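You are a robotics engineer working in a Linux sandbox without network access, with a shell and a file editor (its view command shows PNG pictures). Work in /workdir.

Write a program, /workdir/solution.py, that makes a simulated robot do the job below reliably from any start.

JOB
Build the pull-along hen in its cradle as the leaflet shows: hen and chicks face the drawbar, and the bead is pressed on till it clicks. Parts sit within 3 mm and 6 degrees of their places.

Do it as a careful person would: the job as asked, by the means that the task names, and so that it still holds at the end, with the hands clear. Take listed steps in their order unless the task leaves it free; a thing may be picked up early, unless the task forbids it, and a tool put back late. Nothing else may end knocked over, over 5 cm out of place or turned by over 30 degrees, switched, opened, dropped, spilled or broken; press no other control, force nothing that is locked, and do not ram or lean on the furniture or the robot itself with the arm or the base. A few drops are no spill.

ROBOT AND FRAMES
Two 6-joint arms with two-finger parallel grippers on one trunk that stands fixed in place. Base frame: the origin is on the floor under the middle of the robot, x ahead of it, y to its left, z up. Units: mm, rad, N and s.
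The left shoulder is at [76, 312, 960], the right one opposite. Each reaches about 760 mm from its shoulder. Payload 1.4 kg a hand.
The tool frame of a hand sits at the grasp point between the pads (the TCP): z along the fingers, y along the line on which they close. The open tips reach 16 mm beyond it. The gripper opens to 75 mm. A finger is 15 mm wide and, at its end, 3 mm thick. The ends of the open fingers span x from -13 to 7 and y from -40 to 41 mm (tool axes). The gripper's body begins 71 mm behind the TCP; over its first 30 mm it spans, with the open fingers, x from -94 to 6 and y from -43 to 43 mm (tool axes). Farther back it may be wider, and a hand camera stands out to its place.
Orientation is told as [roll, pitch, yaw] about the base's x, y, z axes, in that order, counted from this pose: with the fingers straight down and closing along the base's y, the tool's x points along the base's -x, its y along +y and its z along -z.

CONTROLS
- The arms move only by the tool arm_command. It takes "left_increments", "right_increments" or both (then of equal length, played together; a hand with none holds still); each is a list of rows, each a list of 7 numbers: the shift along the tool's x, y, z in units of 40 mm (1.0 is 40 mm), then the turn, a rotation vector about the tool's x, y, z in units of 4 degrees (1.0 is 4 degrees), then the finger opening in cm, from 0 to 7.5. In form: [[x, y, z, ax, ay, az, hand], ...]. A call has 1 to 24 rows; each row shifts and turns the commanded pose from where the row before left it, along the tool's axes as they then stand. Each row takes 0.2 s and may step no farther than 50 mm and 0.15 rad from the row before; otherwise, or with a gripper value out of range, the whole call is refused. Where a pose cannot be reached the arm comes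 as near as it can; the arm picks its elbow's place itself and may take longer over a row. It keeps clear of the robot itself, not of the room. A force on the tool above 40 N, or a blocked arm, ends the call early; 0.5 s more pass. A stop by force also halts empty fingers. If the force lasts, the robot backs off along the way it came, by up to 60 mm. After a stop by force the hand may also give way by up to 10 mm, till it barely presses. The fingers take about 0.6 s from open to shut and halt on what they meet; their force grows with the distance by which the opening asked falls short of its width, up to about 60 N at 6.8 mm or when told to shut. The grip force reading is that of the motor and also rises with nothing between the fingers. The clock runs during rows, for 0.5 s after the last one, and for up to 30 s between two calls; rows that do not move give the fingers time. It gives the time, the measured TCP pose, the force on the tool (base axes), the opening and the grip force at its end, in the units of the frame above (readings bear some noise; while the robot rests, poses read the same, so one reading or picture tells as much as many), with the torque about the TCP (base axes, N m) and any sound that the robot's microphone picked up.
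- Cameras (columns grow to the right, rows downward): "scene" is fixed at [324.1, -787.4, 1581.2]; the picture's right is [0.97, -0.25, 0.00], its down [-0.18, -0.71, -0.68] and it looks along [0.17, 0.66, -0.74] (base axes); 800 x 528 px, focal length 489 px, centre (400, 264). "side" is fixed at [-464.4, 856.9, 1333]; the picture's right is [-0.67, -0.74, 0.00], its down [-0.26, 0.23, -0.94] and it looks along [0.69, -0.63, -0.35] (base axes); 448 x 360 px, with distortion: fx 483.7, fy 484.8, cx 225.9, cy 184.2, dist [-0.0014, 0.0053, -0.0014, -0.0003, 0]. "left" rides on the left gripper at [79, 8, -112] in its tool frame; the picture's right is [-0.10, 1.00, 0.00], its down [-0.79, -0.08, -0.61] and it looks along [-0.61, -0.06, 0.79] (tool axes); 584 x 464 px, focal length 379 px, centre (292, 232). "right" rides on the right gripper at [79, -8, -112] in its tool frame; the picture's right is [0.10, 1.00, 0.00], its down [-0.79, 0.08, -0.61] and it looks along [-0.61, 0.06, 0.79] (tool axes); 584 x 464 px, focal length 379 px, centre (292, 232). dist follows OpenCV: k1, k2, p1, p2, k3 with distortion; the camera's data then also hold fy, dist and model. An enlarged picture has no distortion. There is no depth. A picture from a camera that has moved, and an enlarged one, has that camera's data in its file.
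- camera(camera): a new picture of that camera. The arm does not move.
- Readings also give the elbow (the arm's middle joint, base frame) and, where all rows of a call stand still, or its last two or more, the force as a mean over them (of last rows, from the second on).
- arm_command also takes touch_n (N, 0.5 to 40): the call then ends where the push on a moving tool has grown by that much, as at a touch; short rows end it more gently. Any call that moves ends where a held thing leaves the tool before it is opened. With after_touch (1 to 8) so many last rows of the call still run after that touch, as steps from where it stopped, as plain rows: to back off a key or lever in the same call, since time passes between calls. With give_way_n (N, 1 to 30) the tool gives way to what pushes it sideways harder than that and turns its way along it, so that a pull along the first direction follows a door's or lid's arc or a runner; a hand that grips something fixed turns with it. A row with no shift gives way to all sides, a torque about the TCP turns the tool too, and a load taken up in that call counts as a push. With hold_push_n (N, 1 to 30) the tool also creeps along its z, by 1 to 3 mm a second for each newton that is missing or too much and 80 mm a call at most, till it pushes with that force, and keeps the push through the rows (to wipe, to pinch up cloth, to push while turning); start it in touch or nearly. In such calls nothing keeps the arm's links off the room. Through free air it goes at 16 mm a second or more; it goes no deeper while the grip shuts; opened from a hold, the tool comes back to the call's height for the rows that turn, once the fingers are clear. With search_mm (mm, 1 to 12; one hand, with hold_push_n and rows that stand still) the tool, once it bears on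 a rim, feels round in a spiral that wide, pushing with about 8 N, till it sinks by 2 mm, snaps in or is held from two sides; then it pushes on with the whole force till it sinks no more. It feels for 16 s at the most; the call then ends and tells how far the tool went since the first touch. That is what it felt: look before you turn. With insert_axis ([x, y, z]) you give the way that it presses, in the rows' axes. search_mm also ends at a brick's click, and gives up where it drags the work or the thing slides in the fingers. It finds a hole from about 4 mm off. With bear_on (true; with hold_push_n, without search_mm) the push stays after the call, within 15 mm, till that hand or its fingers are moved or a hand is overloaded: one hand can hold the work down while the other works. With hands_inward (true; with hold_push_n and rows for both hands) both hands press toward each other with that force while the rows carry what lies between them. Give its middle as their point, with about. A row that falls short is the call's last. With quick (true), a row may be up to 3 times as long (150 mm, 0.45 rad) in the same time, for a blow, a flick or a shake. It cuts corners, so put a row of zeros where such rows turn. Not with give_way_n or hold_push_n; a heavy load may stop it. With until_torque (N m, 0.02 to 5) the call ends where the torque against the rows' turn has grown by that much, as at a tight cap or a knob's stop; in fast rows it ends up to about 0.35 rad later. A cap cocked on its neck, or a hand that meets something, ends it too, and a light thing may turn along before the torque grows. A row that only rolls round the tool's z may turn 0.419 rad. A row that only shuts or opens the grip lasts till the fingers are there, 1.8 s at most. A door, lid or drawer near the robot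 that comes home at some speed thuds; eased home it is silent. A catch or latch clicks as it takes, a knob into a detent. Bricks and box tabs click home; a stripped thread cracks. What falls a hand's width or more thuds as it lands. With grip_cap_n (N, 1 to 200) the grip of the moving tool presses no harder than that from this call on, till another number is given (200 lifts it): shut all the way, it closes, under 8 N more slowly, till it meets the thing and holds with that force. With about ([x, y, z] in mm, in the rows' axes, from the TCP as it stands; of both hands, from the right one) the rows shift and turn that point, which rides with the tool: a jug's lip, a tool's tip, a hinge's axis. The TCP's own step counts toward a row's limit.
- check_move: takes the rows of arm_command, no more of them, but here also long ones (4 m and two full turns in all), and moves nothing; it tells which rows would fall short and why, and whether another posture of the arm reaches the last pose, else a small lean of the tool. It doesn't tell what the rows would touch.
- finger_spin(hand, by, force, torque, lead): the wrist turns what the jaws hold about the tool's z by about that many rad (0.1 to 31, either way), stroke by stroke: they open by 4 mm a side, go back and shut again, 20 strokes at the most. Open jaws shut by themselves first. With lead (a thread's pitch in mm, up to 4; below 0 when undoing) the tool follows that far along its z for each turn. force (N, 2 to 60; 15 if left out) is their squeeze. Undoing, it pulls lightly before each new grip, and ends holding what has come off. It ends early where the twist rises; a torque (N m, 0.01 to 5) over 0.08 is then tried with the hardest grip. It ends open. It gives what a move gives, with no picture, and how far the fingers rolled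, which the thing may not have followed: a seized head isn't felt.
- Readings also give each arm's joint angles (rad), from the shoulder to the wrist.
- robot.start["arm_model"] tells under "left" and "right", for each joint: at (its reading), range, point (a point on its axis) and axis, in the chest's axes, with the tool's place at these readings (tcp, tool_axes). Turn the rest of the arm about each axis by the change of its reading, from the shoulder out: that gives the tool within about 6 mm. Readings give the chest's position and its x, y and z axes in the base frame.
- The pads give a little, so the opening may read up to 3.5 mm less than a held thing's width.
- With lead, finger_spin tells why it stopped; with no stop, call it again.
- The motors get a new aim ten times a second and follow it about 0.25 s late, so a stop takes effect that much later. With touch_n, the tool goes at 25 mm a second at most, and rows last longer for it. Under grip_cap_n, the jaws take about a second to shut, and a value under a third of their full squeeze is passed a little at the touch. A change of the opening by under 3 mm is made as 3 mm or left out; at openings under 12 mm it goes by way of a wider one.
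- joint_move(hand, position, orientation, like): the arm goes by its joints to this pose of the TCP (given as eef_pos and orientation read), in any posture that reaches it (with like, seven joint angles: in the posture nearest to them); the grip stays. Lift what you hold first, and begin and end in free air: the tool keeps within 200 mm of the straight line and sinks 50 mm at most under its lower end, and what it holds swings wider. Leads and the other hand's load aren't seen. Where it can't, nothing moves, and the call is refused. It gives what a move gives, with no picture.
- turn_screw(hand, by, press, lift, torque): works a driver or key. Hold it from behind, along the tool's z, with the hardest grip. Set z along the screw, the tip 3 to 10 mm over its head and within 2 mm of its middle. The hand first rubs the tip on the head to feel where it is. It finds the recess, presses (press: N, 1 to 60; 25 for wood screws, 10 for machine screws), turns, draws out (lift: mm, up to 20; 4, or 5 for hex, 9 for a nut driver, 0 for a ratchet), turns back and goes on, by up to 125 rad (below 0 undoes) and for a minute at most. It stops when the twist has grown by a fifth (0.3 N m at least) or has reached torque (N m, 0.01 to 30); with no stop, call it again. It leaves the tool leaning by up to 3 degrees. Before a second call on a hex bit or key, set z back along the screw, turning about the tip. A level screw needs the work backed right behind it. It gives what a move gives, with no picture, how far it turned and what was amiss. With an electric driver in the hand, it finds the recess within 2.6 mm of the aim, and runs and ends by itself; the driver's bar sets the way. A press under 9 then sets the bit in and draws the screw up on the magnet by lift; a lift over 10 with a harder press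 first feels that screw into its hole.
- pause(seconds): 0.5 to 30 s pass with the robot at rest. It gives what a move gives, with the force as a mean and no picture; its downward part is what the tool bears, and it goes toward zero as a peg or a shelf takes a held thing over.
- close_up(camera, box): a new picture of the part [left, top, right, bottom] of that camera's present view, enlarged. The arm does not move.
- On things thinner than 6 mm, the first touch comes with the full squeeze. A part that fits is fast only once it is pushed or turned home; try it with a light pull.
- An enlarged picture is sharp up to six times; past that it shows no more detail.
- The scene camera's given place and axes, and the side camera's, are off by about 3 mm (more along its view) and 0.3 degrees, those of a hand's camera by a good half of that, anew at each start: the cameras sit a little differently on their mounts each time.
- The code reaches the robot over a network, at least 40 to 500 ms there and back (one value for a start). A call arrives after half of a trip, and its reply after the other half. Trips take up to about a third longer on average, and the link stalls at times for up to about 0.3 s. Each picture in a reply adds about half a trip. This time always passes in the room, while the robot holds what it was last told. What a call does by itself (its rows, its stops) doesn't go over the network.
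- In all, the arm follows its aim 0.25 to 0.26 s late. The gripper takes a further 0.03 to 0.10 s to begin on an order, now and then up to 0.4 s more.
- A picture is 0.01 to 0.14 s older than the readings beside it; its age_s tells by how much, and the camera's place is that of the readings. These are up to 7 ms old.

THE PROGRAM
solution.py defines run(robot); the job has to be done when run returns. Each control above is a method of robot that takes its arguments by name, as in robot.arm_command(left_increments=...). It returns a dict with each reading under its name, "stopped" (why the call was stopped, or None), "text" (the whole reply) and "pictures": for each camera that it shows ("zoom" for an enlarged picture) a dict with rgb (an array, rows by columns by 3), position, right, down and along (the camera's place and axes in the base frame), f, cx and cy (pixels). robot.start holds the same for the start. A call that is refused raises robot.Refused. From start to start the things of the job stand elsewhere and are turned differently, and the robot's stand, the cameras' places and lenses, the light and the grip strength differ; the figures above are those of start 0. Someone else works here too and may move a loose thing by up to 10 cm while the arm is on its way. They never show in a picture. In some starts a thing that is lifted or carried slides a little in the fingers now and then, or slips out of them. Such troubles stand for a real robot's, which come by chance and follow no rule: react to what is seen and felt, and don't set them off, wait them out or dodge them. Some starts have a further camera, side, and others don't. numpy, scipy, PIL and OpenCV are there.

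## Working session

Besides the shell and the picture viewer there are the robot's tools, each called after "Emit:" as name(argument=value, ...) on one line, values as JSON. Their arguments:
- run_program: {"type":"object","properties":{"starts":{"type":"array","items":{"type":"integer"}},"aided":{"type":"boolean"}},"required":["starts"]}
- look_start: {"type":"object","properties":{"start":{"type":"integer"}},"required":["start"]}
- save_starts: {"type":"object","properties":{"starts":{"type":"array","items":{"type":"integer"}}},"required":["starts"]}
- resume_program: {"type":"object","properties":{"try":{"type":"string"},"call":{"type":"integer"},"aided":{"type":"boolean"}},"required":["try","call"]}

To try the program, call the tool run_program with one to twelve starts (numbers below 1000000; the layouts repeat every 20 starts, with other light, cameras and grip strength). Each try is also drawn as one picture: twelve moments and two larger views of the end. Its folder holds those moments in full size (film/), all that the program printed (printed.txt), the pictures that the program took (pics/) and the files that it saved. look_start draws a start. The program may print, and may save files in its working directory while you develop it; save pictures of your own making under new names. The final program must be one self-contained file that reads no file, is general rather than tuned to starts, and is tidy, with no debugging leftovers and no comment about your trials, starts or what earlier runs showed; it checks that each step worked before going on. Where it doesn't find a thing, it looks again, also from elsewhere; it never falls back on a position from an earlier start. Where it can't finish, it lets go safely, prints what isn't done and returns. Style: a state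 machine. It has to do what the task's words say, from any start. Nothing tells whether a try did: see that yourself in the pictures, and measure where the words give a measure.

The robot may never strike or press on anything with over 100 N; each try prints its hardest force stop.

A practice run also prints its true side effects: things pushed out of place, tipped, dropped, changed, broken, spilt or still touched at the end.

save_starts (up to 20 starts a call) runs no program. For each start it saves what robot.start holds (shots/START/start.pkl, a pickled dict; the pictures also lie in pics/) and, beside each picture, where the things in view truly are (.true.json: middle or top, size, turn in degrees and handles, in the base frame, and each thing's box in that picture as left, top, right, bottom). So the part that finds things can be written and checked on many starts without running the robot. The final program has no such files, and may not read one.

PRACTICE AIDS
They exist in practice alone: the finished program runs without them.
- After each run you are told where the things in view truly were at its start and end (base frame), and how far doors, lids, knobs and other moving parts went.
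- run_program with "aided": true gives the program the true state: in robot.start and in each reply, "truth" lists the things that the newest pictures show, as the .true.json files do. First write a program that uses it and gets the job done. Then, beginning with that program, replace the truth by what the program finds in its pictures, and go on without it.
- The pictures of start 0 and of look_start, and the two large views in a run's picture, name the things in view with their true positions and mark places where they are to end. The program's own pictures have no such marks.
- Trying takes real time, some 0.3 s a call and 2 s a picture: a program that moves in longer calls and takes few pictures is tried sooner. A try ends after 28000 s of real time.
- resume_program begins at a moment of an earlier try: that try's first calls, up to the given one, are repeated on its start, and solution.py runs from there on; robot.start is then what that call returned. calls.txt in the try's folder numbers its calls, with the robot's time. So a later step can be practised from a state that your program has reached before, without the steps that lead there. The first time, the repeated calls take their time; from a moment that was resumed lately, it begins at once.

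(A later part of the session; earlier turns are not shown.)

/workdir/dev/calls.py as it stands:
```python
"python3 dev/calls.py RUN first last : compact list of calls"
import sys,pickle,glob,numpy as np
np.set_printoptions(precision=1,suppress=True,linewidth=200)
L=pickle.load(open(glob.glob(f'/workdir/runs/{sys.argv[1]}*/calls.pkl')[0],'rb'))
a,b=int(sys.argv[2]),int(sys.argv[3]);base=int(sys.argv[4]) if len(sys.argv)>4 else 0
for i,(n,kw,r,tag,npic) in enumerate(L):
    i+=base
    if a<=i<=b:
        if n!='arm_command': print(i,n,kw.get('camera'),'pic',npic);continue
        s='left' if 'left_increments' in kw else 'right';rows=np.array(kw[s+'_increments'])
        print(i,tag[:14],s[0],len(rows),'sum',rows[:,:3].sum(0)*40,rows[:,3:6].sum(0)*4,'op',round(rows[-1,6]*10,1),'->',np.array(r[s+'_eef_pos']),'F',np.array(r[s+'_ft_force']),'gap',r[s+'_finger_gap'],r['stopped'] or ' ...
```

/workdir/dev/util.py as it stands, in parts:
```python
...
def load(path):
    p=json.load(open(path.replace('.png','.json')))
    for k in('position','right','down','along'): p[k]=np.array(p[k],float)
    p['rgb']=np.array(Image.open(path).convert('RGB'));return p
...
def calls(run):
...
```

```bash
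cd /workdir; cat src/i_find.py; cat src/k_travel.py; cat dev/t18.py dev/fake.py dev/ck.py
```

```text
# ---------------------------------------------------------------- finding things

RASTER, UNSEEN = 3.0, 0.25
WHOLE_TABLE = np.array([[320.0, -640.0], [780.0, 460.0]])


def rests(kind):
    """The ways in which a part may lie on a flat top, each with its lowest point at 0."""
    turns = {"wheel": [(Y, 90), (Y, 0)], "pin": [(Y, 90), (Y, 180)], "bar": [(Y, 0), (Y, 90)],
             "bead": [(Y, 0), (Y, 180), (Y, 90)]}.get(kind, [(Y, 90), (Y, -90)])
    axes = [turn(*how) for how in turns]
    return [frame(-(SHAPES[kind].points @ R[2]).min() * Z, R) for R in axes]


def stencil(cell, thing, rest):
    """Points on a thing at rest, with what it carries, and on the ground around it.

    Gives the points, their paints, and weights that reward the paint on the thing only.
    """
    points, paints = [], []
    for member in cell.riding_on(thing):
        specks, faces = member.shape.specks
        pose, paint = rest @ inv(thing.pose) @ member.pose, member.shape.paints[faces]
        shown = (member.shape.normals[faces] @ pose[2, :3] > -0.3) & (paint == np.bincount(paint).argmax())
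        if member.seat:
            shown &= specks[:, 2] > member.shape.points[:, 2].min() + member.seat.depth
        if member.kind != "cradle":
            points.append(place(pose, specks[shown]))
            paints.append(paint[shown])
    points, paints = np.concatenate(points), np.concatenate(paints)
    kinds, random = np.unique(paints), np.random.default_rng(0)
    chosen = np.concatenate([random.choice(np.nonzero(paints == kind)[0], max(14, 70 // len(kinds))) for kind in kinds])
    ways = circle(0, 0, 1, 24)
    rim = points[(points[:, :2] @ ways.T).argmax(0), :2] + 7 * ways
    return (np.vstack([points[chosen], np.c_[rim, np.full(len(rim), points[:, 2].min())]]),
            np.r_[paints[chosen], np.full(len(rim), np.bincount(paints).argmax())],
            np.r_[np.full(len(chosen), 1 / len(chosen)), np.full(len(rim), -0.5 / len(rim))])


class Chart:
    """A picture's colours, laid out on level planes; what known things hide counts for little."""

    def __init__(self, cell, shot, region, margin):
        camera, self.view = shot
        self.view.pose = camera.pose
        owners, bodies = cell.bodies(camera)
        drawing = Drawing(self.view, bodies)
        flat = [i for i, owner in enumerate(owners) if isinstance(owner, Thing) and owner.kind in FIXTURES]
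        self.hidden = ~np.isin(drawing.owners, [-1, *flat])[drawing.face]
        self.taken = drawing.paints[drawing.face]
        self.hues = hues(cv2.blur(self.view.rgb, (2, 2)))
        self.margin = int(margin / RASTER) + 1
        self.corner, self.size = region[0], np.ceil((region[1] - region[0]) / RASTER).astype(int)
        self.maps, self.layers = {}, {}

    def layer(self, paint, level):
        if paint not in self.maps:
            like = np.minimum(2.2 * likeness(self.hues, paint), 1) * (self.taken != paint)
            self.maps[paint] = np.where(self.hidden, UNSEEN, like).astype(np.float32)
        if (paint, level) not in self.layers:
            view, origin = self.view, [*(self.corner - self.margin * RASTER), level * RASTER]
            lens = np.array([[view.f, 0, view.centre[0]], [0, view.f, view.centre[1]], [0, 0, 1]])
            plane = inv(view.pose)[:3] @ np.column_stack([[0, RASTER, 0, 0], [RASTER, 0, 0, 0], [*origin, 1]])
            self.layers[paint, level] = cv2.warpPerspective(
                self.maps[paint], lens @ plane, tuple(self.size[::-1] + 2 * self.margin),
                flags=cv2.INTER_LINEAR | cv2.WARP_INVERSE_MAP, borderValue=UNSEEN)
        return self.layers[paint, level]

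    def scores(self, points, paints, weights):
        """How well a stencil matches at each place of the region."""
        total = np.zeros(self.size, np.float32)
        for (i, j, level), paint, weight in zip(np.round(points / RASTER).astype(int), paints, weights):
            i, j = i + self.margin, j + self.margin
            cv2.scaleAdd(self.layer(paint, level)[i:i + self.size[0], j:j + self.size[1]], weight, total, total)
        return total


def guesses(cell, shot, thing, poses, region, count=4):
    """The likeliest few poses of a thing that rests in one of some ways, turned and shifted."""
    stencils = [stencil(cell, thing, pose) for pose in poses]
    reach = max(np.linalg.norm(points[:, :2], axis=1).max() for points, _, _ in stencils)
    chart, peaks = Chart(cell, shot, region, reach), []
    for pose, (points, paints, weights) in zip(poses, stencils):
        for yaw in np.linspace(0, 360, int(np.clip(reach / 2, 18, 72)), endpoint=False):
            scores = chart.scores(points @ turn(Z, yaw).T, paints, weights)
            for _ in range(2):
                i, j = np.unravel_index(scores.argmax(), scores.shape)
                peaks.append((scores[i, j], frame([*(chart.corner + RASTER * np.array([i, j])), 0], turn(Z, yaw)) @ pose))
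                scores[max(i - 12, 0):i + 13, max(j - 12, 0):j + 13] = 0
    chosen = []
    for score, pose in sorted(peaks, key=lambda peak: -peak[0]):
        if score < max(0.4, 0.75 * max(peak[0] for peak in peaks)) or len(chosen) == count:
            break
        gaps = [apart(other @ nearest_likeness(thing.kind, inv(other) @ pose), pose) for other in chosen]
        if all(mm > 20 or degrees > 35 for mm, degrees in gaps):
            chosen.append(pose)
    return chosen


def lookalikes(thing, seen, poses):
    """The ways to rest in which a thing takes up much the same place as it was seen to."""
    middle = thing.shape.middle
    turned = [frame(R=turn(Z, yaw_of(seen) + more)) @ pose
              for pose in poses for more in range(0, 360, 30 if thing.kind == "bead" and abs(pose[2, 2]) < 0.5 else 180)]
    return [shifted(pose, (place(seen, middle) - place(pose, middle)) * [1, 1, 0]) for pose in turned]


def find(cell, shot, thing, poses, region=WHOLE_TABLE, slack=spread(4, [2, 2, 5])):
    """Looks for a lost thing all over a region of one picture, and checks each guess in an enlarged one."""

    def fit_at(pose, close_up):
        thing.found = True
        thing.put(None, pose, np.zeros(6))
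        fit = cell.fit(close_up, thing, slack, blind=True)
        thing.found = False
        return fit

    def merit(fit):
        return (fit.count >= 2 * FEWEST_EDGES and min(fit.support, fit.sureness) > 0.68) * (fit.support + 2 * fit.detail)

    for guess in guesses(cell, shot, thing, poses, region):
        close_up = cell.snap(shot[0].name, place(guess, thing.shape.middle), thing.shape.radius + 30)
        fit = fit_at(guess, close_up)
        if fit.support > 0.3:
            fit = max((fit_at(pose, close_up) for pose in lookalikes(thing, fit.pose, poses)), key=merit)
        if merit(fit):
            level = fit.start[2, 2] > 0.99 and (thing.kind in FIXTURES or fit.start[2, 3] < TABLE + 1)
            thing.found = True
            thing.put(None, fit.start, on_table(40, 20) if level else spread(15, 8))
            cell.belief.learn(relative_rows(thing, shot[0], fit.start), fit.information, fit.pull, PICTURE_FLOOR)
            break
    return thing.found


# ---------------------------------------------------------------- travelling

TRAVEL_ROOM, AMPLE_ROOM, ELBOW_ROOM = 14.0, 30.0, 45.0
JOINT_LEVERS = np.array([480.0, 480.0, 350.0, 230.0, 180.0, 100.0])


class Space:
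    """The room that an arm, with its load, has among the things and beside the other arm."""

    def __init__(self, cell, arm):
        self.arm, other = arm, arm.other
        load = cell.riding_on(arm)[1:]
        self.load = np.concatenate([place(t.local, t.shape.sparse) for t in load] + [np.zeros((0, 3))])
        self.obstacles = cell.obstacles(load, hand_bodies(other.pose, other.gap))
        self.other_hand, self.other_limbs = hand_balls(other.pose, other.gap), limb_balls(other, other.q)

    def room(self, postures):
        """The tool's pose and the least clearance in each posture. The arms' bulky parts need more."""
        tools = np.array([self.arm.pose_at(q) for q in postures])
        hand, limbs = hand_balls(tools, np.full(len(tools), self.arm.gap)), np.array([limb_balls(self.arm, q) for q in postures])
        laden = np.concatenate([hand, [np.c_[place(T, self.load), np.ones(len(self.load))] for T in tools]], 1)
        balls = np.concatenate([laden, limbs], 1)
        bulky = np.min([between_balls(balls, self.other_limbs), between_balls(limbs, self.other_hand),
                        between_balls(hand[:, PALM], self.other_hand[PALM])], 0)
        return tools, np.min([self.obstacles.clearance(balls, AMPLE_ROOM), between_balls(laden, self.other_hand[PALM]),
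                              bulky - BULK_ROOM + TRAVEL_ROOM, room_at_trunk(laden)], 0)


def detours(arm, q):
    """Postures that lead away from things."""
    tool = arm.pose_at(q)
    inward = unit((arm.chain.foot - tool[:3, 3]) * [1, 1, 0])
    poses = [shifted(tool @ frame(-back * Z), up * Z + near * inward)
             for back, up, near in ((0, 40, 0), (0, 80, 0), (0, 140, 0), (45, 0, 0), (90, 0, 0), (40, 50, 0),
                                    (50, 110, 0), (0, 50, 40), (0, 100, 80), (0, 15, 70), (0, 25, 10), (20, 0, 20))]
    postures, room = arm.reach(np.array(poses))
    return [*postures[room > 2], *(q - [0, lift, 0, 0, 0, 0] for lift in (0.15, 0.35))]


def find_way(space, start, goal, thrift=1.0):
    """Postures that lead from one to the other with room to spare, and the room at each."""
    ends, end_room = space.room([start, goal])

    def spare(postures):
        tools, room = space.room(postures)
        near_ends = end_room + 0.12 / thrift * strides(tools[:, None], ends) - 0.6 * thrift
        return room, room >= np.minimum(TRAVEL_ROOM / thrift, near_ends.min(1))

    random = np.random.default_rng(int(thrift))
    scattered = (start + (goal - start) * random.random((40, 1)) + random.normal(0, 0.25, (40, 6))
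                 - [0, 0.3, 0, 0, 0, 0]).clip(JOINT_RANGE[:, 0] + 0.1, JOINT_RANGE[:, 1] - 0.1)
    vias = np.array([*detours(space.arm, start), *detours(space.arm, goal), *scattered])
    nodes = np.vstack([start, goal, vias[spare(vias)[1] & (vias[:, 2] > ELBOW_ZERO + 2 * LEAST_BEND)]])
    cost, legs = cdist(nodes * JOINT_LEVERS, nodes * JOINT_LEVERS) + 30, {}
    while True:
        total, before = dijkstra(cost, indices=0, return_predecessors=True)
        if np.isinf(total[1]):
            return find_way(space, start, goal, thrift + 1) if thrift < 3 else None
        route = [1]
        while route[0]:
            route.insert(0, before[route[0]])
        steps = list(zip(route, route[1:]))
        for a, b in (step for step in steps if step not in legs):
            postures = np.linspace(nodes[a], nodes[b], int(cost[a, b] / 16) + 2)[1:]
            room, enough = spare(postures)
            if not enough.all():
                cost[a, b] = cost[b, a] = np.inf
                break
            legs[a, b] = postures, room
        else:
            return [np.concatenate(part) for part in zip(*(legs[step] for step in steps))]


def follow(arm, postures, room, short):
    """Drives along a way, the slower the less room there is, and stops short of its end."""
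    tools = np.array([arm.read] + [arm.chain.tool(q) for q in postures])
    rows = np.cumsum(strides(tools[1:], tools[:-1]) / np.clip(1.5 * room, 10, 45)).astype(int)
    far = np.nonzero(strides(tools[1:], tools[-1]) >= short)[0]
    if len(far):
        kept = np.append(np.nonzero(np.diff(rows[:far[-1] + 1]))[0], far[-1])
        arm.drive(tools[kept + 1], pace=48)
        arm.idle_force = max(arm.idle_force, arm.force)


def park(cell, arm):
    way = find_way(Space(cell, arm), arm.q, PARKED)
    if way is None:
        raise Setback(f"the {arm.side} arm has no way back")
    follow(arm, *way, 0)


def travel(cell, arm, goal, short=0.0):
    """Takes an arm to a tool pose. An idle arm that is in the way is parked first."""
    posture, room = arm.solve(goal)
    if room < -1:
        raise Setback(f"the {arm.side} arm cannot reach")
    other = arm.other
    idle = len(cell.riding_on(other)) == 1 and other.escape is None and np.abs(other.q - PARKED).max() > 0.1
    crowded = idle and between_balls(arm_balls(arm, goal, arm.gap), arm_balls(other, other.pose, other.gap)) < ELBOW_ROOM
    way = None if crowded else find_way(Space(cell, arm), arm.q, posture)
    if way is None and idle:
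        park(cell, other)
        way = find_way(Space(cell, arm), arm.q, posture)
    if way is None:
        raise Impasse(f"the {arm.side} arm has no clear way")
    follow(arm, *way, short)


def set_opening(cell, arm, opening):
    """Opens or shuts an empty hand, after drawing it back from whatever the fingers would meet."""
    if abs(arm.opening - opening) < 1:
        return
    other = arm.other
    obstacles, gaps = cell.obstacles(extra=hand_bodies(other.pose, other.gap)), np.linspace(arm.gap, opening, 12)
    for q in (arm.q, *detours(arm, arm.q)):
        if obstacles.clearance(hand_balls(np.array([arm.pose_at(q)] * len(gaps)), gaps)).min() > 4:
            if q is not arm.q:
                travel(cell, arm, arm.pose_at(q))
            break
    arm.spread_to(opening)


# ---------------------------------------------------------------- choosing viewpoints

def looking(eye, target):
    return frame(eye, tool_axes(target - eye, -Z + 1e-3 * X))


def in_sight(cell, eye, target, things, unseen):
    """How well some things near a point show from an eye, 0 to 1."""
    lens = dict(rgb=np.zeros((64, 64, 3)), f=32 * np.linalg.norm(target - eye) / (0.7 * WINDOW), cx=32, cy=32)
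    view = View(lens, looking(eye, target))
    owners, bodies = cell.bodies()
    everything = Drawing(view, bodies, [i for i, owner in enumerate(owners) if owner is not unseen])
    merit = 1.0
    for thing in things:
        group = [owners.index(t) for t in cell.riding_on(thing)]
        shown = np.isin(everything.owners[everything.face], group).sum()
        merit *= shown / max(np.count_nonzero(Drawing(view, bodies, group).face), 1)
    return merit


def onlookers(cell, target, things):
    """The fixed cameras that have a fair view of some things near a point."""
    return [name for name, camera in cell.cameras.items() if camera.parent is None and camera.covers(target)
            and in_sight(cell, camera.pose[:3, 3], target, things, None) > 0.35]


def crossing(rays, across):
    """How far rays are from running along any of some directions, 0 to 1."""
    return np.prod([np.linalg.norm(np.cross(rays, unit(a)), axis=-1) for a in across], 0) * np.ones(len(rays))


def viewpoint(cell, arm, target, things, across, distances, work):
    """A tool pose, clear of the other tool's poses, from which things near a point show well; and how well."""
    random, count = np.random.default_rng(0), 6000
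    mount = cell.cameras[arm.side].local
    aside = np.c_[random.uniform(-20, -8, count), random.uniform(-10, 10, count), np.zeros(count)] * DEGREE
    turns = Rotation.random(count, random_state=0)
    eyes = frames(target - turns.apply(Z) * random.uniform(*distances, (count, 1)),
                  (turns * Rotation.from_rotvec(aside)).as_matrix())
    tools = eyes @ inv(mount)
    effort = strain(arm, tools) + np.linalg.norm((arm.reach(tools)[0] - arm.q) * JOINT_LEVERS, axis=1) / 900
    far = np.linalg.norm(eyes[:, :3, 3] - target, axis=1)
    rays = unit(eyes[:, :3, 3] - target)
    hoped = crossing(rays, across) * np.exp(-effort / 12) * (distances[0] / far) ** 0.4 * (rays[:, 2] > 0.12)
    other = np.vstack([arm_balls(arm.other, T, arm.other.gap) for T in (arm.other.pose, *work)])
    space, best = Space(cell, arm), (None, 0.0)
    for _ in range(90):
        k = hoped.argmax()
        if hoped[k] <= best[1]:
            break
        if (between_balls(arm_balls(arm, tools[k], WIDE_OPEN), other) > ELBOW_ROOM + 5
                and space.room([arm.reach(tools[k])[0]])[1][0] > 25):
            merit = hoped[k] * in_sight(cell, eyes[k, :3, 3], target, things, arm)
            best = max(best, (tools[k], merit), key=lambda pair: pair[1])
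            hoped[rays @ rays[k] > np.cos(12 * DEGREE)] = 0
        hoped[k] = 0
    return best


def post_observer(cell, arm, target, things, across=(), distances=(200, 400), work=()):
    """Takes an idle arm to where its camera sees things well, and tells whether there is such a place."""
    goal, merit = viewpoint(cell, arm, target, things, across, distances, work)
    if merit > 0.05:
        set_opening(cell, arm, WIDE_OPEN)
        travel(cell, arm, goal)
    return merit > 0.05


# ---------------------------------------------------------------- pressing with the fingertips

HOLD_OFFSET, HOLD_FORCE = 18.0, 26.0
FIRM, HARDEST = 20.0, 32.0


def fingertip(axes):
    """The point of shut fingers that meets a level face first."""
    return [1.4, 0, TIP + 0.8] - np.multiply.outer(np.clip(30 * axes[..., 2, 0], -5, 5), X)


def bearing_pose(cell, arm, spots, others):
    """Where shut fingertips can bear down on one of some spots, clear of the other tool's poses; and the cost."""
    random, count = np.random.default_rng(0), 5000
    angles = random.uniform(-1, 1, (count, 3)) * [180, 60, 10 if len(spots) == 1 else 30]
    axes = Rotation.from_euler("ZYX", angles, degrees=True).as_matrix() @ HAND_DOWN
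    tools = frames(random.choice(spots, count) - np.einsum("nij,nj->ni", axes, fingertip(axes)), axes)
    cost = strain(arm, tools, 20 * Z) + 12 * (1 + tools[:, 2, 2])
    other = np.vstack([arm_balls(arm.other, T, arm.other.gap + LEAVING_PLAY) for T in others])
    order = np.argsort(cost)[:min(300, np.isfinite(cost).sum())]
    if len(order):
        order = order[cell.obstacles().clearance(hand_balls(shifted(tools[order], 7 * Z), 0 * order)) > 4.5]
    room = np.array([between_balls(bulk_balls(arm, T), other) for T in tools[order]])
    if not np.any(room > BULK_ROOM):
        return None, np.inf
    cost = np.where(room > BULK_ROOM, cost[order] + 100 / np.clip(room, 1, 120), np.inf)
    return tools[order[cost.argmin()]], cost.min()


def come_to_bear(cell, arm, pose):
    """Brings shut fingertips to just above a pose."""
    set_opening(cell, arm, 0)
    travel(cell, arm, shifted(pose, 28 * Z))
    arm.escape = 30 * Z
    arm.settle(shifted(pose, 8 * Z), (1.5, 1.5, 3), fingertip(pose), np.eye(3))


def bear_down(arm, pose, depth):
    """Presses ever harder with the fingertips until they have sunk by some depth, and tells how far they sank."""
    tip, force, sunk = fingertip(pose), 8.0, 0.0
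    for _ in range(15):
        arm.press(shifted(pose, -(sunk + 1) * Z), -force * Z, tip)
        miss = arm.miss(pose, tip)
        if np.linalg.norm(miss[:2]) > 7:
            break
        moving, sunk = -miss[2] > sunk + 1.2, max(sunk, -miss[2])
        if sunk > depth + 1 or not moving and force >= (FIRM if sunk > depth - 2.5 else HARDEST):
            break
        force += 3 * (not moving)
    return sunk


def holding_pose(cell, arm, side, work):
    """Where an arm can press on one side of the chassis while the other works; None if nowhere."""
    spots = place(cell.chassis.pose, [(side * HOLD_OFFSET, y, 0) for y in range(-165, 135, 3)])
    return bearing_pose(cell, arm, spots, work)[0]


def hold_down(cell, arm, side, work):
    """Presses on one side of the chassis until the arm is told to get clear; tells whether there is room to."""
    pose = holding_pose(cell, arm, side, work)
    if pose is not None:
        come_to_bear(cell, arm, pose)
        arm.go(pose, pace=3, pressing=True)
        arm.press(pose, -HOLD_FORCE * Z, fingertip(pose))
        cell.chassis.jostle()
    return pose is not None
from lib import *
np.set_printoptions(precision=2,suppress=True,linewidth=200)
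src=open('/workdir/dev/why.py').read();exec(src[src.index('def why'):src.index("if __name__")])
class Fake:
    def __init__(s,st): s.start=pickle.load(open(f'/workdir/shots/{st}/start.pkl','rb'))
def upto(st,name):
    job=Job(Fake(st));cell=job.cell;G=TRAYS[tuple(truth(st)['walnut drawbar'][0]['centre'][:2])]
    T=dict(cradle=frame([550.2,-100.1,796.7]),tray1=np.array(G[0]),tray2=np.array(G[1]),bar=np.array(G[2]),bead=frame([*G[3],740]))
    for t in cell.things:
        if t.parent is None: t.put(None,T[t.kind],STILL);t.found=True
    for seat in job.seats:
        job.seat=seat;p=next(p for p in cell.things if p.kind==seat.kind and p.seat not in job.seats)
        if seat.name==name: return job,seat,p
        p.unseat();seat.receive(p,STILL)
if __name__=='__main__':
  for st in sys.argv[2:]:
    job,seat,p=upto(int(st),sys.argv[1]);cell=job.cell;R=Routes(cell,p,.4);L,Rr=cell.arms['left'],cell.arms['right']
    print(st,p.pose[:3,3],'yaw',yaw_of(p.pose))
    h=R.taking(Rr,None).workable();pad=(h.frames@[0,0,8,1])[:,:3]
    for key in sorted({(round(w),round(z/8)*8) for w,z in zip(h.widths,pad[:,2])}):
        m=np.array([(round(w),round(z/8)*8)==key for w,z in zip(h.widths,pad[:,2])]);k=np.argmin(h.costs+99*~m);print('  take',key,m.sum(),h.costs[k].round(1),'dir',h.frames[k,:3,2],'x',h.frames[k,:3,0])
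    w=R.leaving(L,seat,R.grips).workable();print('  leave left',len(w.costs),np.sort(w.costs)[:4])
    if len(w.costs):
        hold,g,wd,c=grip_pairs(h,w,p.kind);print('  pairs',len(c),np.sort(c)[:4])
    for n in(1,2,3): print('  passed',n,R.passed(Rr,seat,n).cost)
"offline dry run: perfect robot, no pictures"
from lib import *
exec(open('/workdir/dev/base.py').read());DEV['ck']=0
class Fake:
    class Refused(Exception): pass
    def __init__(s,st):
        s.start=pickle.load(open(f'/workdir/shots/{st}/start.pkl','rb'));s.G=TRAYS[tuple(truth(st)['walnut drawbar'][0]['centre'][:2])]
        s.r={k:v for k,v in s.start.items() if k!='pictures'};s.r['stopped']=None;s.r['text']='';s.rows=0;s.calls=0
    def arm_command(s,**k):
        s.calls+=1
        for h in('left','right'):
            rows=k.get(h+'_increments')
            if not rows: continue
            T=frame(s.r[h+'_eef_pos'],Rotation.from_euler('xyz',s.r[h+'_orientation']).as_matrix()@HAND_DOWN)
            for r in rows:
                d=np.array(r[:6])*ROW_UNITS;assert np.linalg.norm(d[:3])<=50 and np.linalg.norm(d[3:])<=.15;T=nudged(T,d);s.rows+=1
            s.r[h+'_eef_pos']=T[:3,3];s.r[h+'_orientation']=Rotation.from_matrix(T[:3,:3]@HAND_DOWN).as_euler('xyz')
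            if rows[-1][6]>0: s.r[h+'_finger_gap']=rows[-1][6]*10
            elif k.get('grip_cap_n')==200: s.r[h+'_finger_gap']=0
            elif 'grip_cap_n' in k: s.r[h+'_finger_gap']=(JOB.move.width or 41)-1.7
        return dict(s.r)
Cell.look=lambda s,n,nodes,*z:[True]*len(nodes)
import lib
lib.doubt_between=lambda *a:np.zeros((6,6))
JOINT_FRICTION[:]=0
def fpress(self,T,force,point=(0,0,0),pace=6): self.go(T,pressing=True);self.heard+='snap' if JOB.fitting and JOB.fitting.short<.5 else ''
Arm.press=fpress
def survey(self):
    G=self.cell.robot.robot.G;T=dict(cradle=frame([550.2,-100.1,796.7]),tray1=np.array(G[0]),tray2=np.array(G[1]),bar=np.array(G[2]),bead=frame([*G[3],740]))
    for t in self.cell.things:
        if t.parent is None: t.put(None,T[t.kind],STILL);t.found=True
    Cell.snap=lambda *a:None
    list(overviews(self.cell));return State.CHOOSE
Job.survey=survey
def skip(job,name):
    survey(job)
    for s in job.seats:
        if s.name==name: return
        p=next(p for p in job.cell.things if p.kind==s.kind and p.seat not in job.seats);p.unseat();s.receive(p,SEATED);s.done=True
def noisy(job,seed):
    rng=np.random.default_rng(seed);b=job.cell.belief
    for a in job.cell.arms.values(): b.x[a.index]=.8*rng.normal(0,np.sqrt(np.diag(b.P))[a.index])
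    def look(s,n,nodes,*z):
        for t in nodes:
            if getattr(t,'holder',None) and not (job.fitting and job.fitting.arm.escape is not None):
                big=rng.random()<.06;d=rng.normal(0,spread([2,0,2],[0,7,0]) if big else spread([.3,.1,.3],[.2,.5,.2]))
                if big: print('   SLIDE',six(d))
                t.base=nudged(PINCH_POINT,d)@inv(PINCH_POINT)@t.base
        return [True]*len(nodes)
    Cell.look=look
    def check(self,_c=Job.__dict__.get('plain_check',Job.check)):
        p=self.part
        if rng.random()<(.25 if p.kind in PRESSED_BY else .06) and p.seat is p.seat.whole:
            print('   SPOIL',p.kind);p.seat.receive(p,SEATED,4)
        return _c(self)
    Job.plain_check=Job.__dict__.get('plain_check',Job.check);Job.check=check
if __name__=="__main__":
  FROM=os.environ.get('FROM');DEV['until']=os.environ.get('UNTIL');DEV['stop']=int(os.environ.get('STOP',0))
  for st in sys.argv[1:]:
    f=Fake(int(st)%20);JOB=Job(Recorder(f));t=time.time()
    if int(st)>=20: noisy(JOB,int(st))
    if FROM: skip(JOB,FROM)
    JOB.run(State.CHOOSE if FROM else State.SURVEY);print('START',st,'rows',f.rows,'calls',f.calls,'cpu',round(time.time()-t),'setbacks',sum(JOB.setbacks.values()),flush=True)
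"load(run,n) -> job from a checkpoint, offline"
from lib import *
np.set_printoptions(precision=2,suppress=True,linewidth=200)
class Dummy:
    start={};log=[]
    class Refused(Exception): pass
def job_at(run,n): return restore(Dummy(),run,n)
```

```bash
cd /workdir; ls runs | tail -15; ls runs/056_start34 runs/056_start34/film | head -40; grep CHECKP runs/056_start34/log.txt | tail -5
```

```text
053_start35
053_start36
053_start38
054_start36
055_start36
056_start20
056_start22
056_start23
056_start27
056_start28
056_start31
056_start32
056_start34
056_start50
056_start76
runs/056_start34:
calls.pkl
calls.txt
ck
film
film.png
log.txt
pics
printed.txt
shots.pkl
solution.py

runs/056_start34/film:
00_0s.png
01_49s.png
02_73s.png
03_110s.png
04_165s.png
05_233s.png
06_290s.png
07_412s.png
08_582s.png
09_757s.png
10_841s.png
11_966s.png
CHECKPOINT 578 bead
CHECKPOINT 616 hen
CHECKPOINT 634 hen
CHECKPOINT 634 hen
CHECKPOINT 634 hen
```

View /workdir/runs/056_start34/film.png

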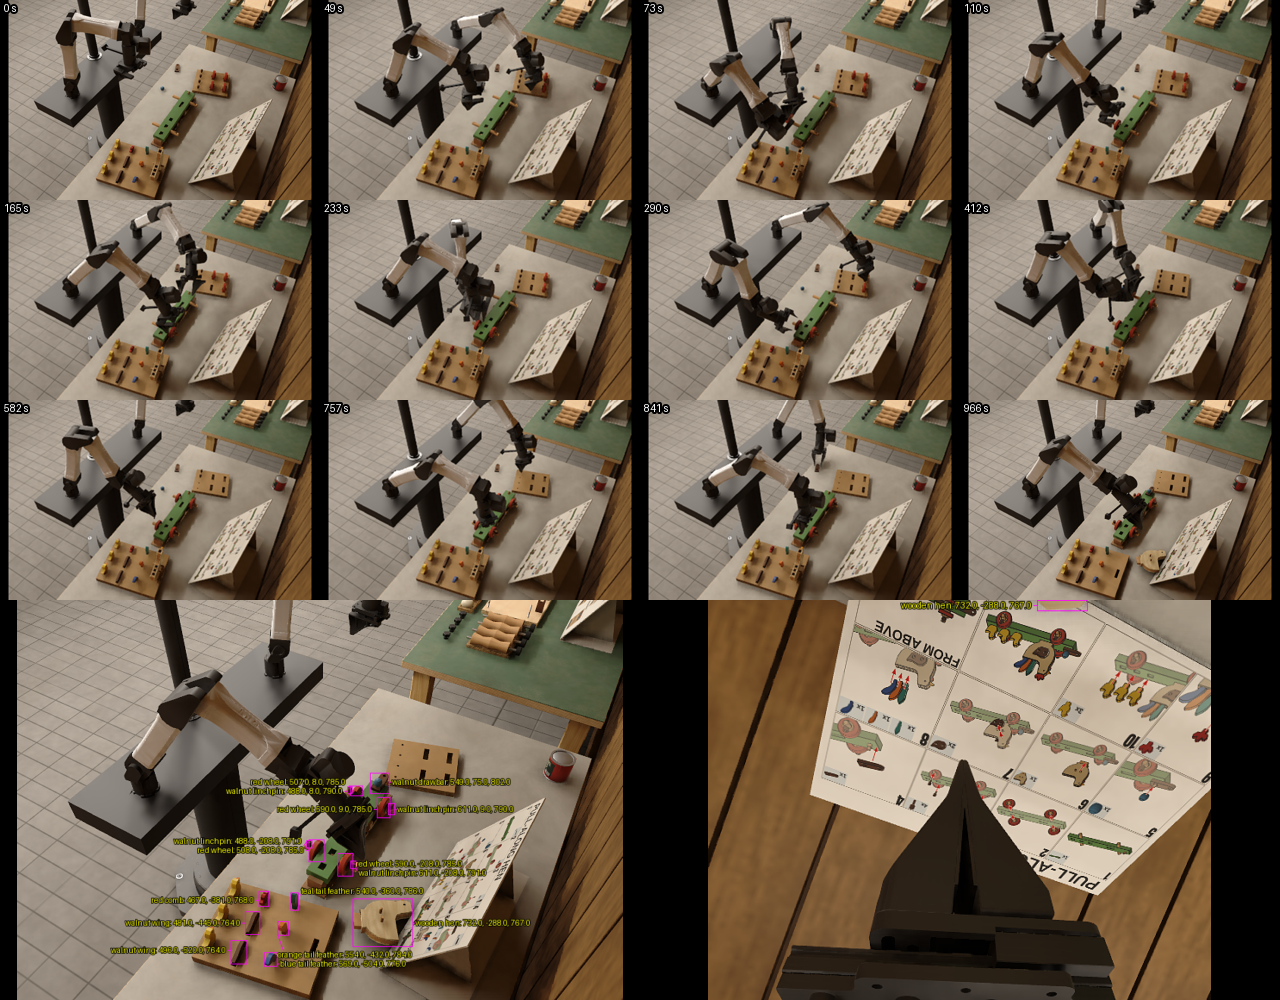

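```bash
cd /workdir; python3 dev/calls.py 056_start34 616 636; grep -n "left the tool" -r runs/*/log.txt runs/*/printed.txt | head -20; python3 - <<'E'
import pickle,glob
for f in sorted(glob.glob('/workdir/runs/0[45]*/calls.pkl')):
    try: C=pickle.load(open(f,'rb'))
    except Exception as e: continue
    for i,c in enumerate(C):
        r=c[2]
        if isinstance(r,dict) and 'left the tool' in str(r.get('stopped'))+str(r.get('text'))[:400]:
            print(f,i,c[3],r['t'],r.get('stopped'))
E
```

```text
616 close_up right pic 199
617 reach hen r 1 sum [0. 0. 0.] [0. 0. 0.] op 59.1 -> [390.8 -47.5 903.7] F [0.3 0.9 1.3] gap 59.0 
618 reach hen r 10 sum [  55.7 -304.9  121.3] [14.   9.6  1.1] op 59.1 -> [ 566.4 -332.4  891.9] F [-6.  0.  0.] gap 59.0 
619 camera right pic 200
620 reach hen r 4 sum [ 12.3 -42.4  21.5] [ 2.6 -1.6  0.1] op 59.1 -> [ 586.4 -375.9  886.9] F [-3.7  1.1  0.4] gap 59.0 
621 grasp hen r 3 sum [ 1.2 -1.8  7.8] [0.4 0.2 0.4] op 59.1 -> [ 593.8 -377.6  883.1] F [-4.2  0.6  0.3] gap 59.0 
622 camera right pic 201
623 grasp hen r 3 sum [ 2.7 -1.2  9.8] [-0.1  1.  -0.1] op 59.1 -> [ 603.  -380.4  878.8] F [-3.8  0.6 -0.2] gap 59.0 
624 grasp hen r 4 sum [-3.   3.2  9.4] [-0.4 -0.5 -0.3] op 59.1 -> [ 610.3 -377.6  873.7] F [-4.3  0.3  0.6] gap 59.0 
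625 grasp hen r 2 sum [ 2.2 -1.7  2.8] [0.1 0.4 0.3] op 59.1 -> [ 613.1 -379.7  871.4] F [-4.7  0.3  0.3] gap 59.0 
626 grasp hen r 1 sum [0. 0. 0.] [0. 0. 0.] op 0.0 -> [ 613.  -380.2  871.3] F [1.8 0.2 1.1] gap 48.5 
627 grasp hen r 2 sum [0. 0. 0.] [0. 0. 0.] op 0.0 -> [ 613.  -380.2  871.3] F [ 2.1 -0.8  0.8] gap 48.5 
628 grasp hen r 6 sum [-19.1 -10.6 -13.3] [ 0.4 -0.4 -0.1] op 0.0 -> [ 610.9 -379.7  889.6] F [ 4.3 -0.6 -2.2] gap 48.2 
629 camera right pic 202
630 approach hen l 24 sum [ 511.3 -220.4 -116.1] [  11.8    0.5 -138. ] op 29.8 -> [265.  465.3 995.8] F [ 2.3  1.4 -0.2] gap 30.0 
631 approach hen l 2 sum [ 7.7  0.6 -0.6] [-0.  -0.  -2.7] op 29.8 -> [257.1 465.2 996.5] F [2.8 1.8 1.5] gap 30.0 
632 approach hen r 19 sum [ -95.2  336.1 -131.4] [8.7 2.1 9.7] op 0.0 -> [ 646.6 -261.5  928.9] F [-0.6  1.1  0.2] gap 0.0 stopped in row 7 (right hand): the held thing left the tool; the commanded pose is now the measured one
633 close_up scene pic 203
634 close_up scene pic 204
runs/010_start7/log.txt:108:    STOP right stopped in row 4 (right hand): the held thing left the tool; the commanded pose is now the measured one
runs/010_start7/log.txt:115:    STOP right stopped in row 1 (right hand): the held thing left the tool; the commanded pose is now the measured one
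runs/018_start3/log.txt:128:<run_path>.Setback: the right arm was stopped: stopped in row 5 (right hand): the held thing left the tool; the commanded pose is now the measured one
runs/028_start3/log.txt:98:REACH: the right arm was stopped: stopped in row 1 (right hand): the held thing left the tool; the commanded pose is now the measured one
runs/036_start11/log.txt:801:GRASP: the right arm was stopped: stopped in row 6 (right hand): the held thing left the tool; the commanded pose is now the measured one
runs/036_start11/log.txt:816:GRASP: the right arm was stopped: stopped in row 5 (right hand): the held thing left the tool; the commanded pose is now the measured one
runs/040_start24/log.txt:181:APPROACH: the right arm was stopped: stopped in row 9 (right hand): the held thing left the tool; the commanded pose is now the measured one
runs/043_start15/log.txt:877:APPROACH: the right arm was stopped: stopped in row 5 (right hand): the held thing left the tool; the commanded pose is now the measured one
runs/044_start15/log.txt:17:APPROACH: the right arm was stopped: stopped in row 5 (right hand): the held thing left the tool; the commanded pose is now the measured one
runs/046_start15/log.txt:32:<run_path>.Setback: the right arm was stopped: stopped in row 4 (right hand): the held thing left the tool; the commanded pose is now the measured one
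runs/056_start20/log.txt:61:APPROACH: the left arm was stopped: stopped in row 8 (left hand): the held thing left the tool; the commanded pose is now the measured one
runs/056_start20/log.txt:1149:REACH: the right arm was stopped: stopped in row 14 (right hand): the held thing left the tool; the commanded pose is now the measured one
runs/056_start34/log.txt:859:APPROACH: the right arm was stopped: stopped in row 7 (right hand): the held thing left the tool; the commanded pose is now the measured one
runs/018_start3/printed.txt:12:<run_path>.Setback: the right arm was stopped: stopped in row 5 (right hand): the held thing left the tool; the commanded pose is now the measured one
runs/046_start15/printed.txt:11:<run_path>.Setback: the right arm was stopped: stopped in row 4 (right hand): the held thing left the tool; the commanded pose is now the measured one
/workdir/runs/040_start24/calls.pkl 167 approach blue feather 1337.8 stopped in row 9 (right hand): the held thing left the tool; the commanded pose is now the measured one
/workdir/runs/043_start15/calls.pkl 621 approach hen 1007.5 stopped in row 5 (right hand): the held thing left the tool; the commanded pose is now the measured one
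/workdir/runs/044_start15/calls.pkl 15 approach hen 1008.6 stopped in row 5 (right hand): the held thing left the tool; the commanded pose is now the measured one
/workdir/runs/046_start15/calls.pkl 14 grasp hen 994.4 stopped in row 4 (right hand): the held thing left the tool; the commanded pose is now the measured one
/workdir/runs/056_start20/calls.pkl 32 approach rear right wheel 58.1 stopped in row 8 (left hand): the held thing left the tool; the commanded pose is now the measured one
/workdir/runs/056_start20/calls.pkl 847 reach teal feather 1319.8 stopped in row 14 (right hand): the held thing left the tool; the commanded pose is now the measured one
/workdir/runs/056_start34/calls.pkl 632 approach hen 964.5 stopped in row 7 (right hand): the held thing left the tool; the commanded pose is now the measured one
```

```bash
cd /workdir; python3 - <<'E'
import pickle,glob
for f in sorted(glob.glob('/workdir/runs/0[2345]*/calls.pkl')):
    try: C=pickle.load(open(f,'rb'))
    except Exception as e: continue
    out=[]
    for i,c in enumerate(C):
        r=c[2]
        if len(c)>3 and c[3] and str(c[3]).endswith(' hen') and isinstance(r,dict) and c[0]=='arm_command':
            for h in('left','right'):
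                rows=c[1].get(h+'_increments')
                if rows and rows[-1][6]==0 and (r[h+'_finger_gap']>3 or r.get('stopped')):
                    s=f"{h[0]}{r[h+'_finger_gap']:.1f}"+('!' if r.get('stopped') else '')
                    if not out or out[-1]!=s: out.append(s)
    if out: print(f.split('/')[3],' '.join(out))
E
```

```text
026_start3 r32.2 r32.1
034_start1 r32.2
034_start2 r31.9
034_start8 r32.1
035_start6 r31.9
035_start7 r32.2 r31.8
036_start11 r32.0 r0.0! r32.0 r0.0! r52.6 r50.8
036_start24 r31.9
036_start26 r31.9
036_start9 r32.2
042_start10 r32.1
042_start12 r32.2
042_start24 r31.9
042_start26 r32.2
042_start29 r32.1
042_start39 r32.4
043_start13 r32.2
043_start14 r31.8
043_start15 r32.0 r0.0!
043_start17 r32.1
043_start18 r32.0
044_start15 r32.0 r0.0!
045_start15 r51.8 r50.8
046_start15 r32.0 r0.0!
047_start15 r51.8 r51.7 r50.8 r50.6
048_start15 r32.0
049_start15 r32.0
050_start15 r52.0 r50.8 r50.6
051_start15 r48.2 r47.9
053_start19 r48.4 r48.3
053_start30 r48.5 r48.3
053_start35 r48.4 r48.2
053_start38 r48.3
056_start20 r48.4
056_start22 r48.4 r48.0
056_start23 r48.3
056_start27 r48.5 r48.2
056_start28 r48.5
056_start31 r48.4
056_start32 r48.5 r48.2
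056_start34 r48.5 r48.2 r0.0!
056_start50 r48.5
056_start76 r48.4
```

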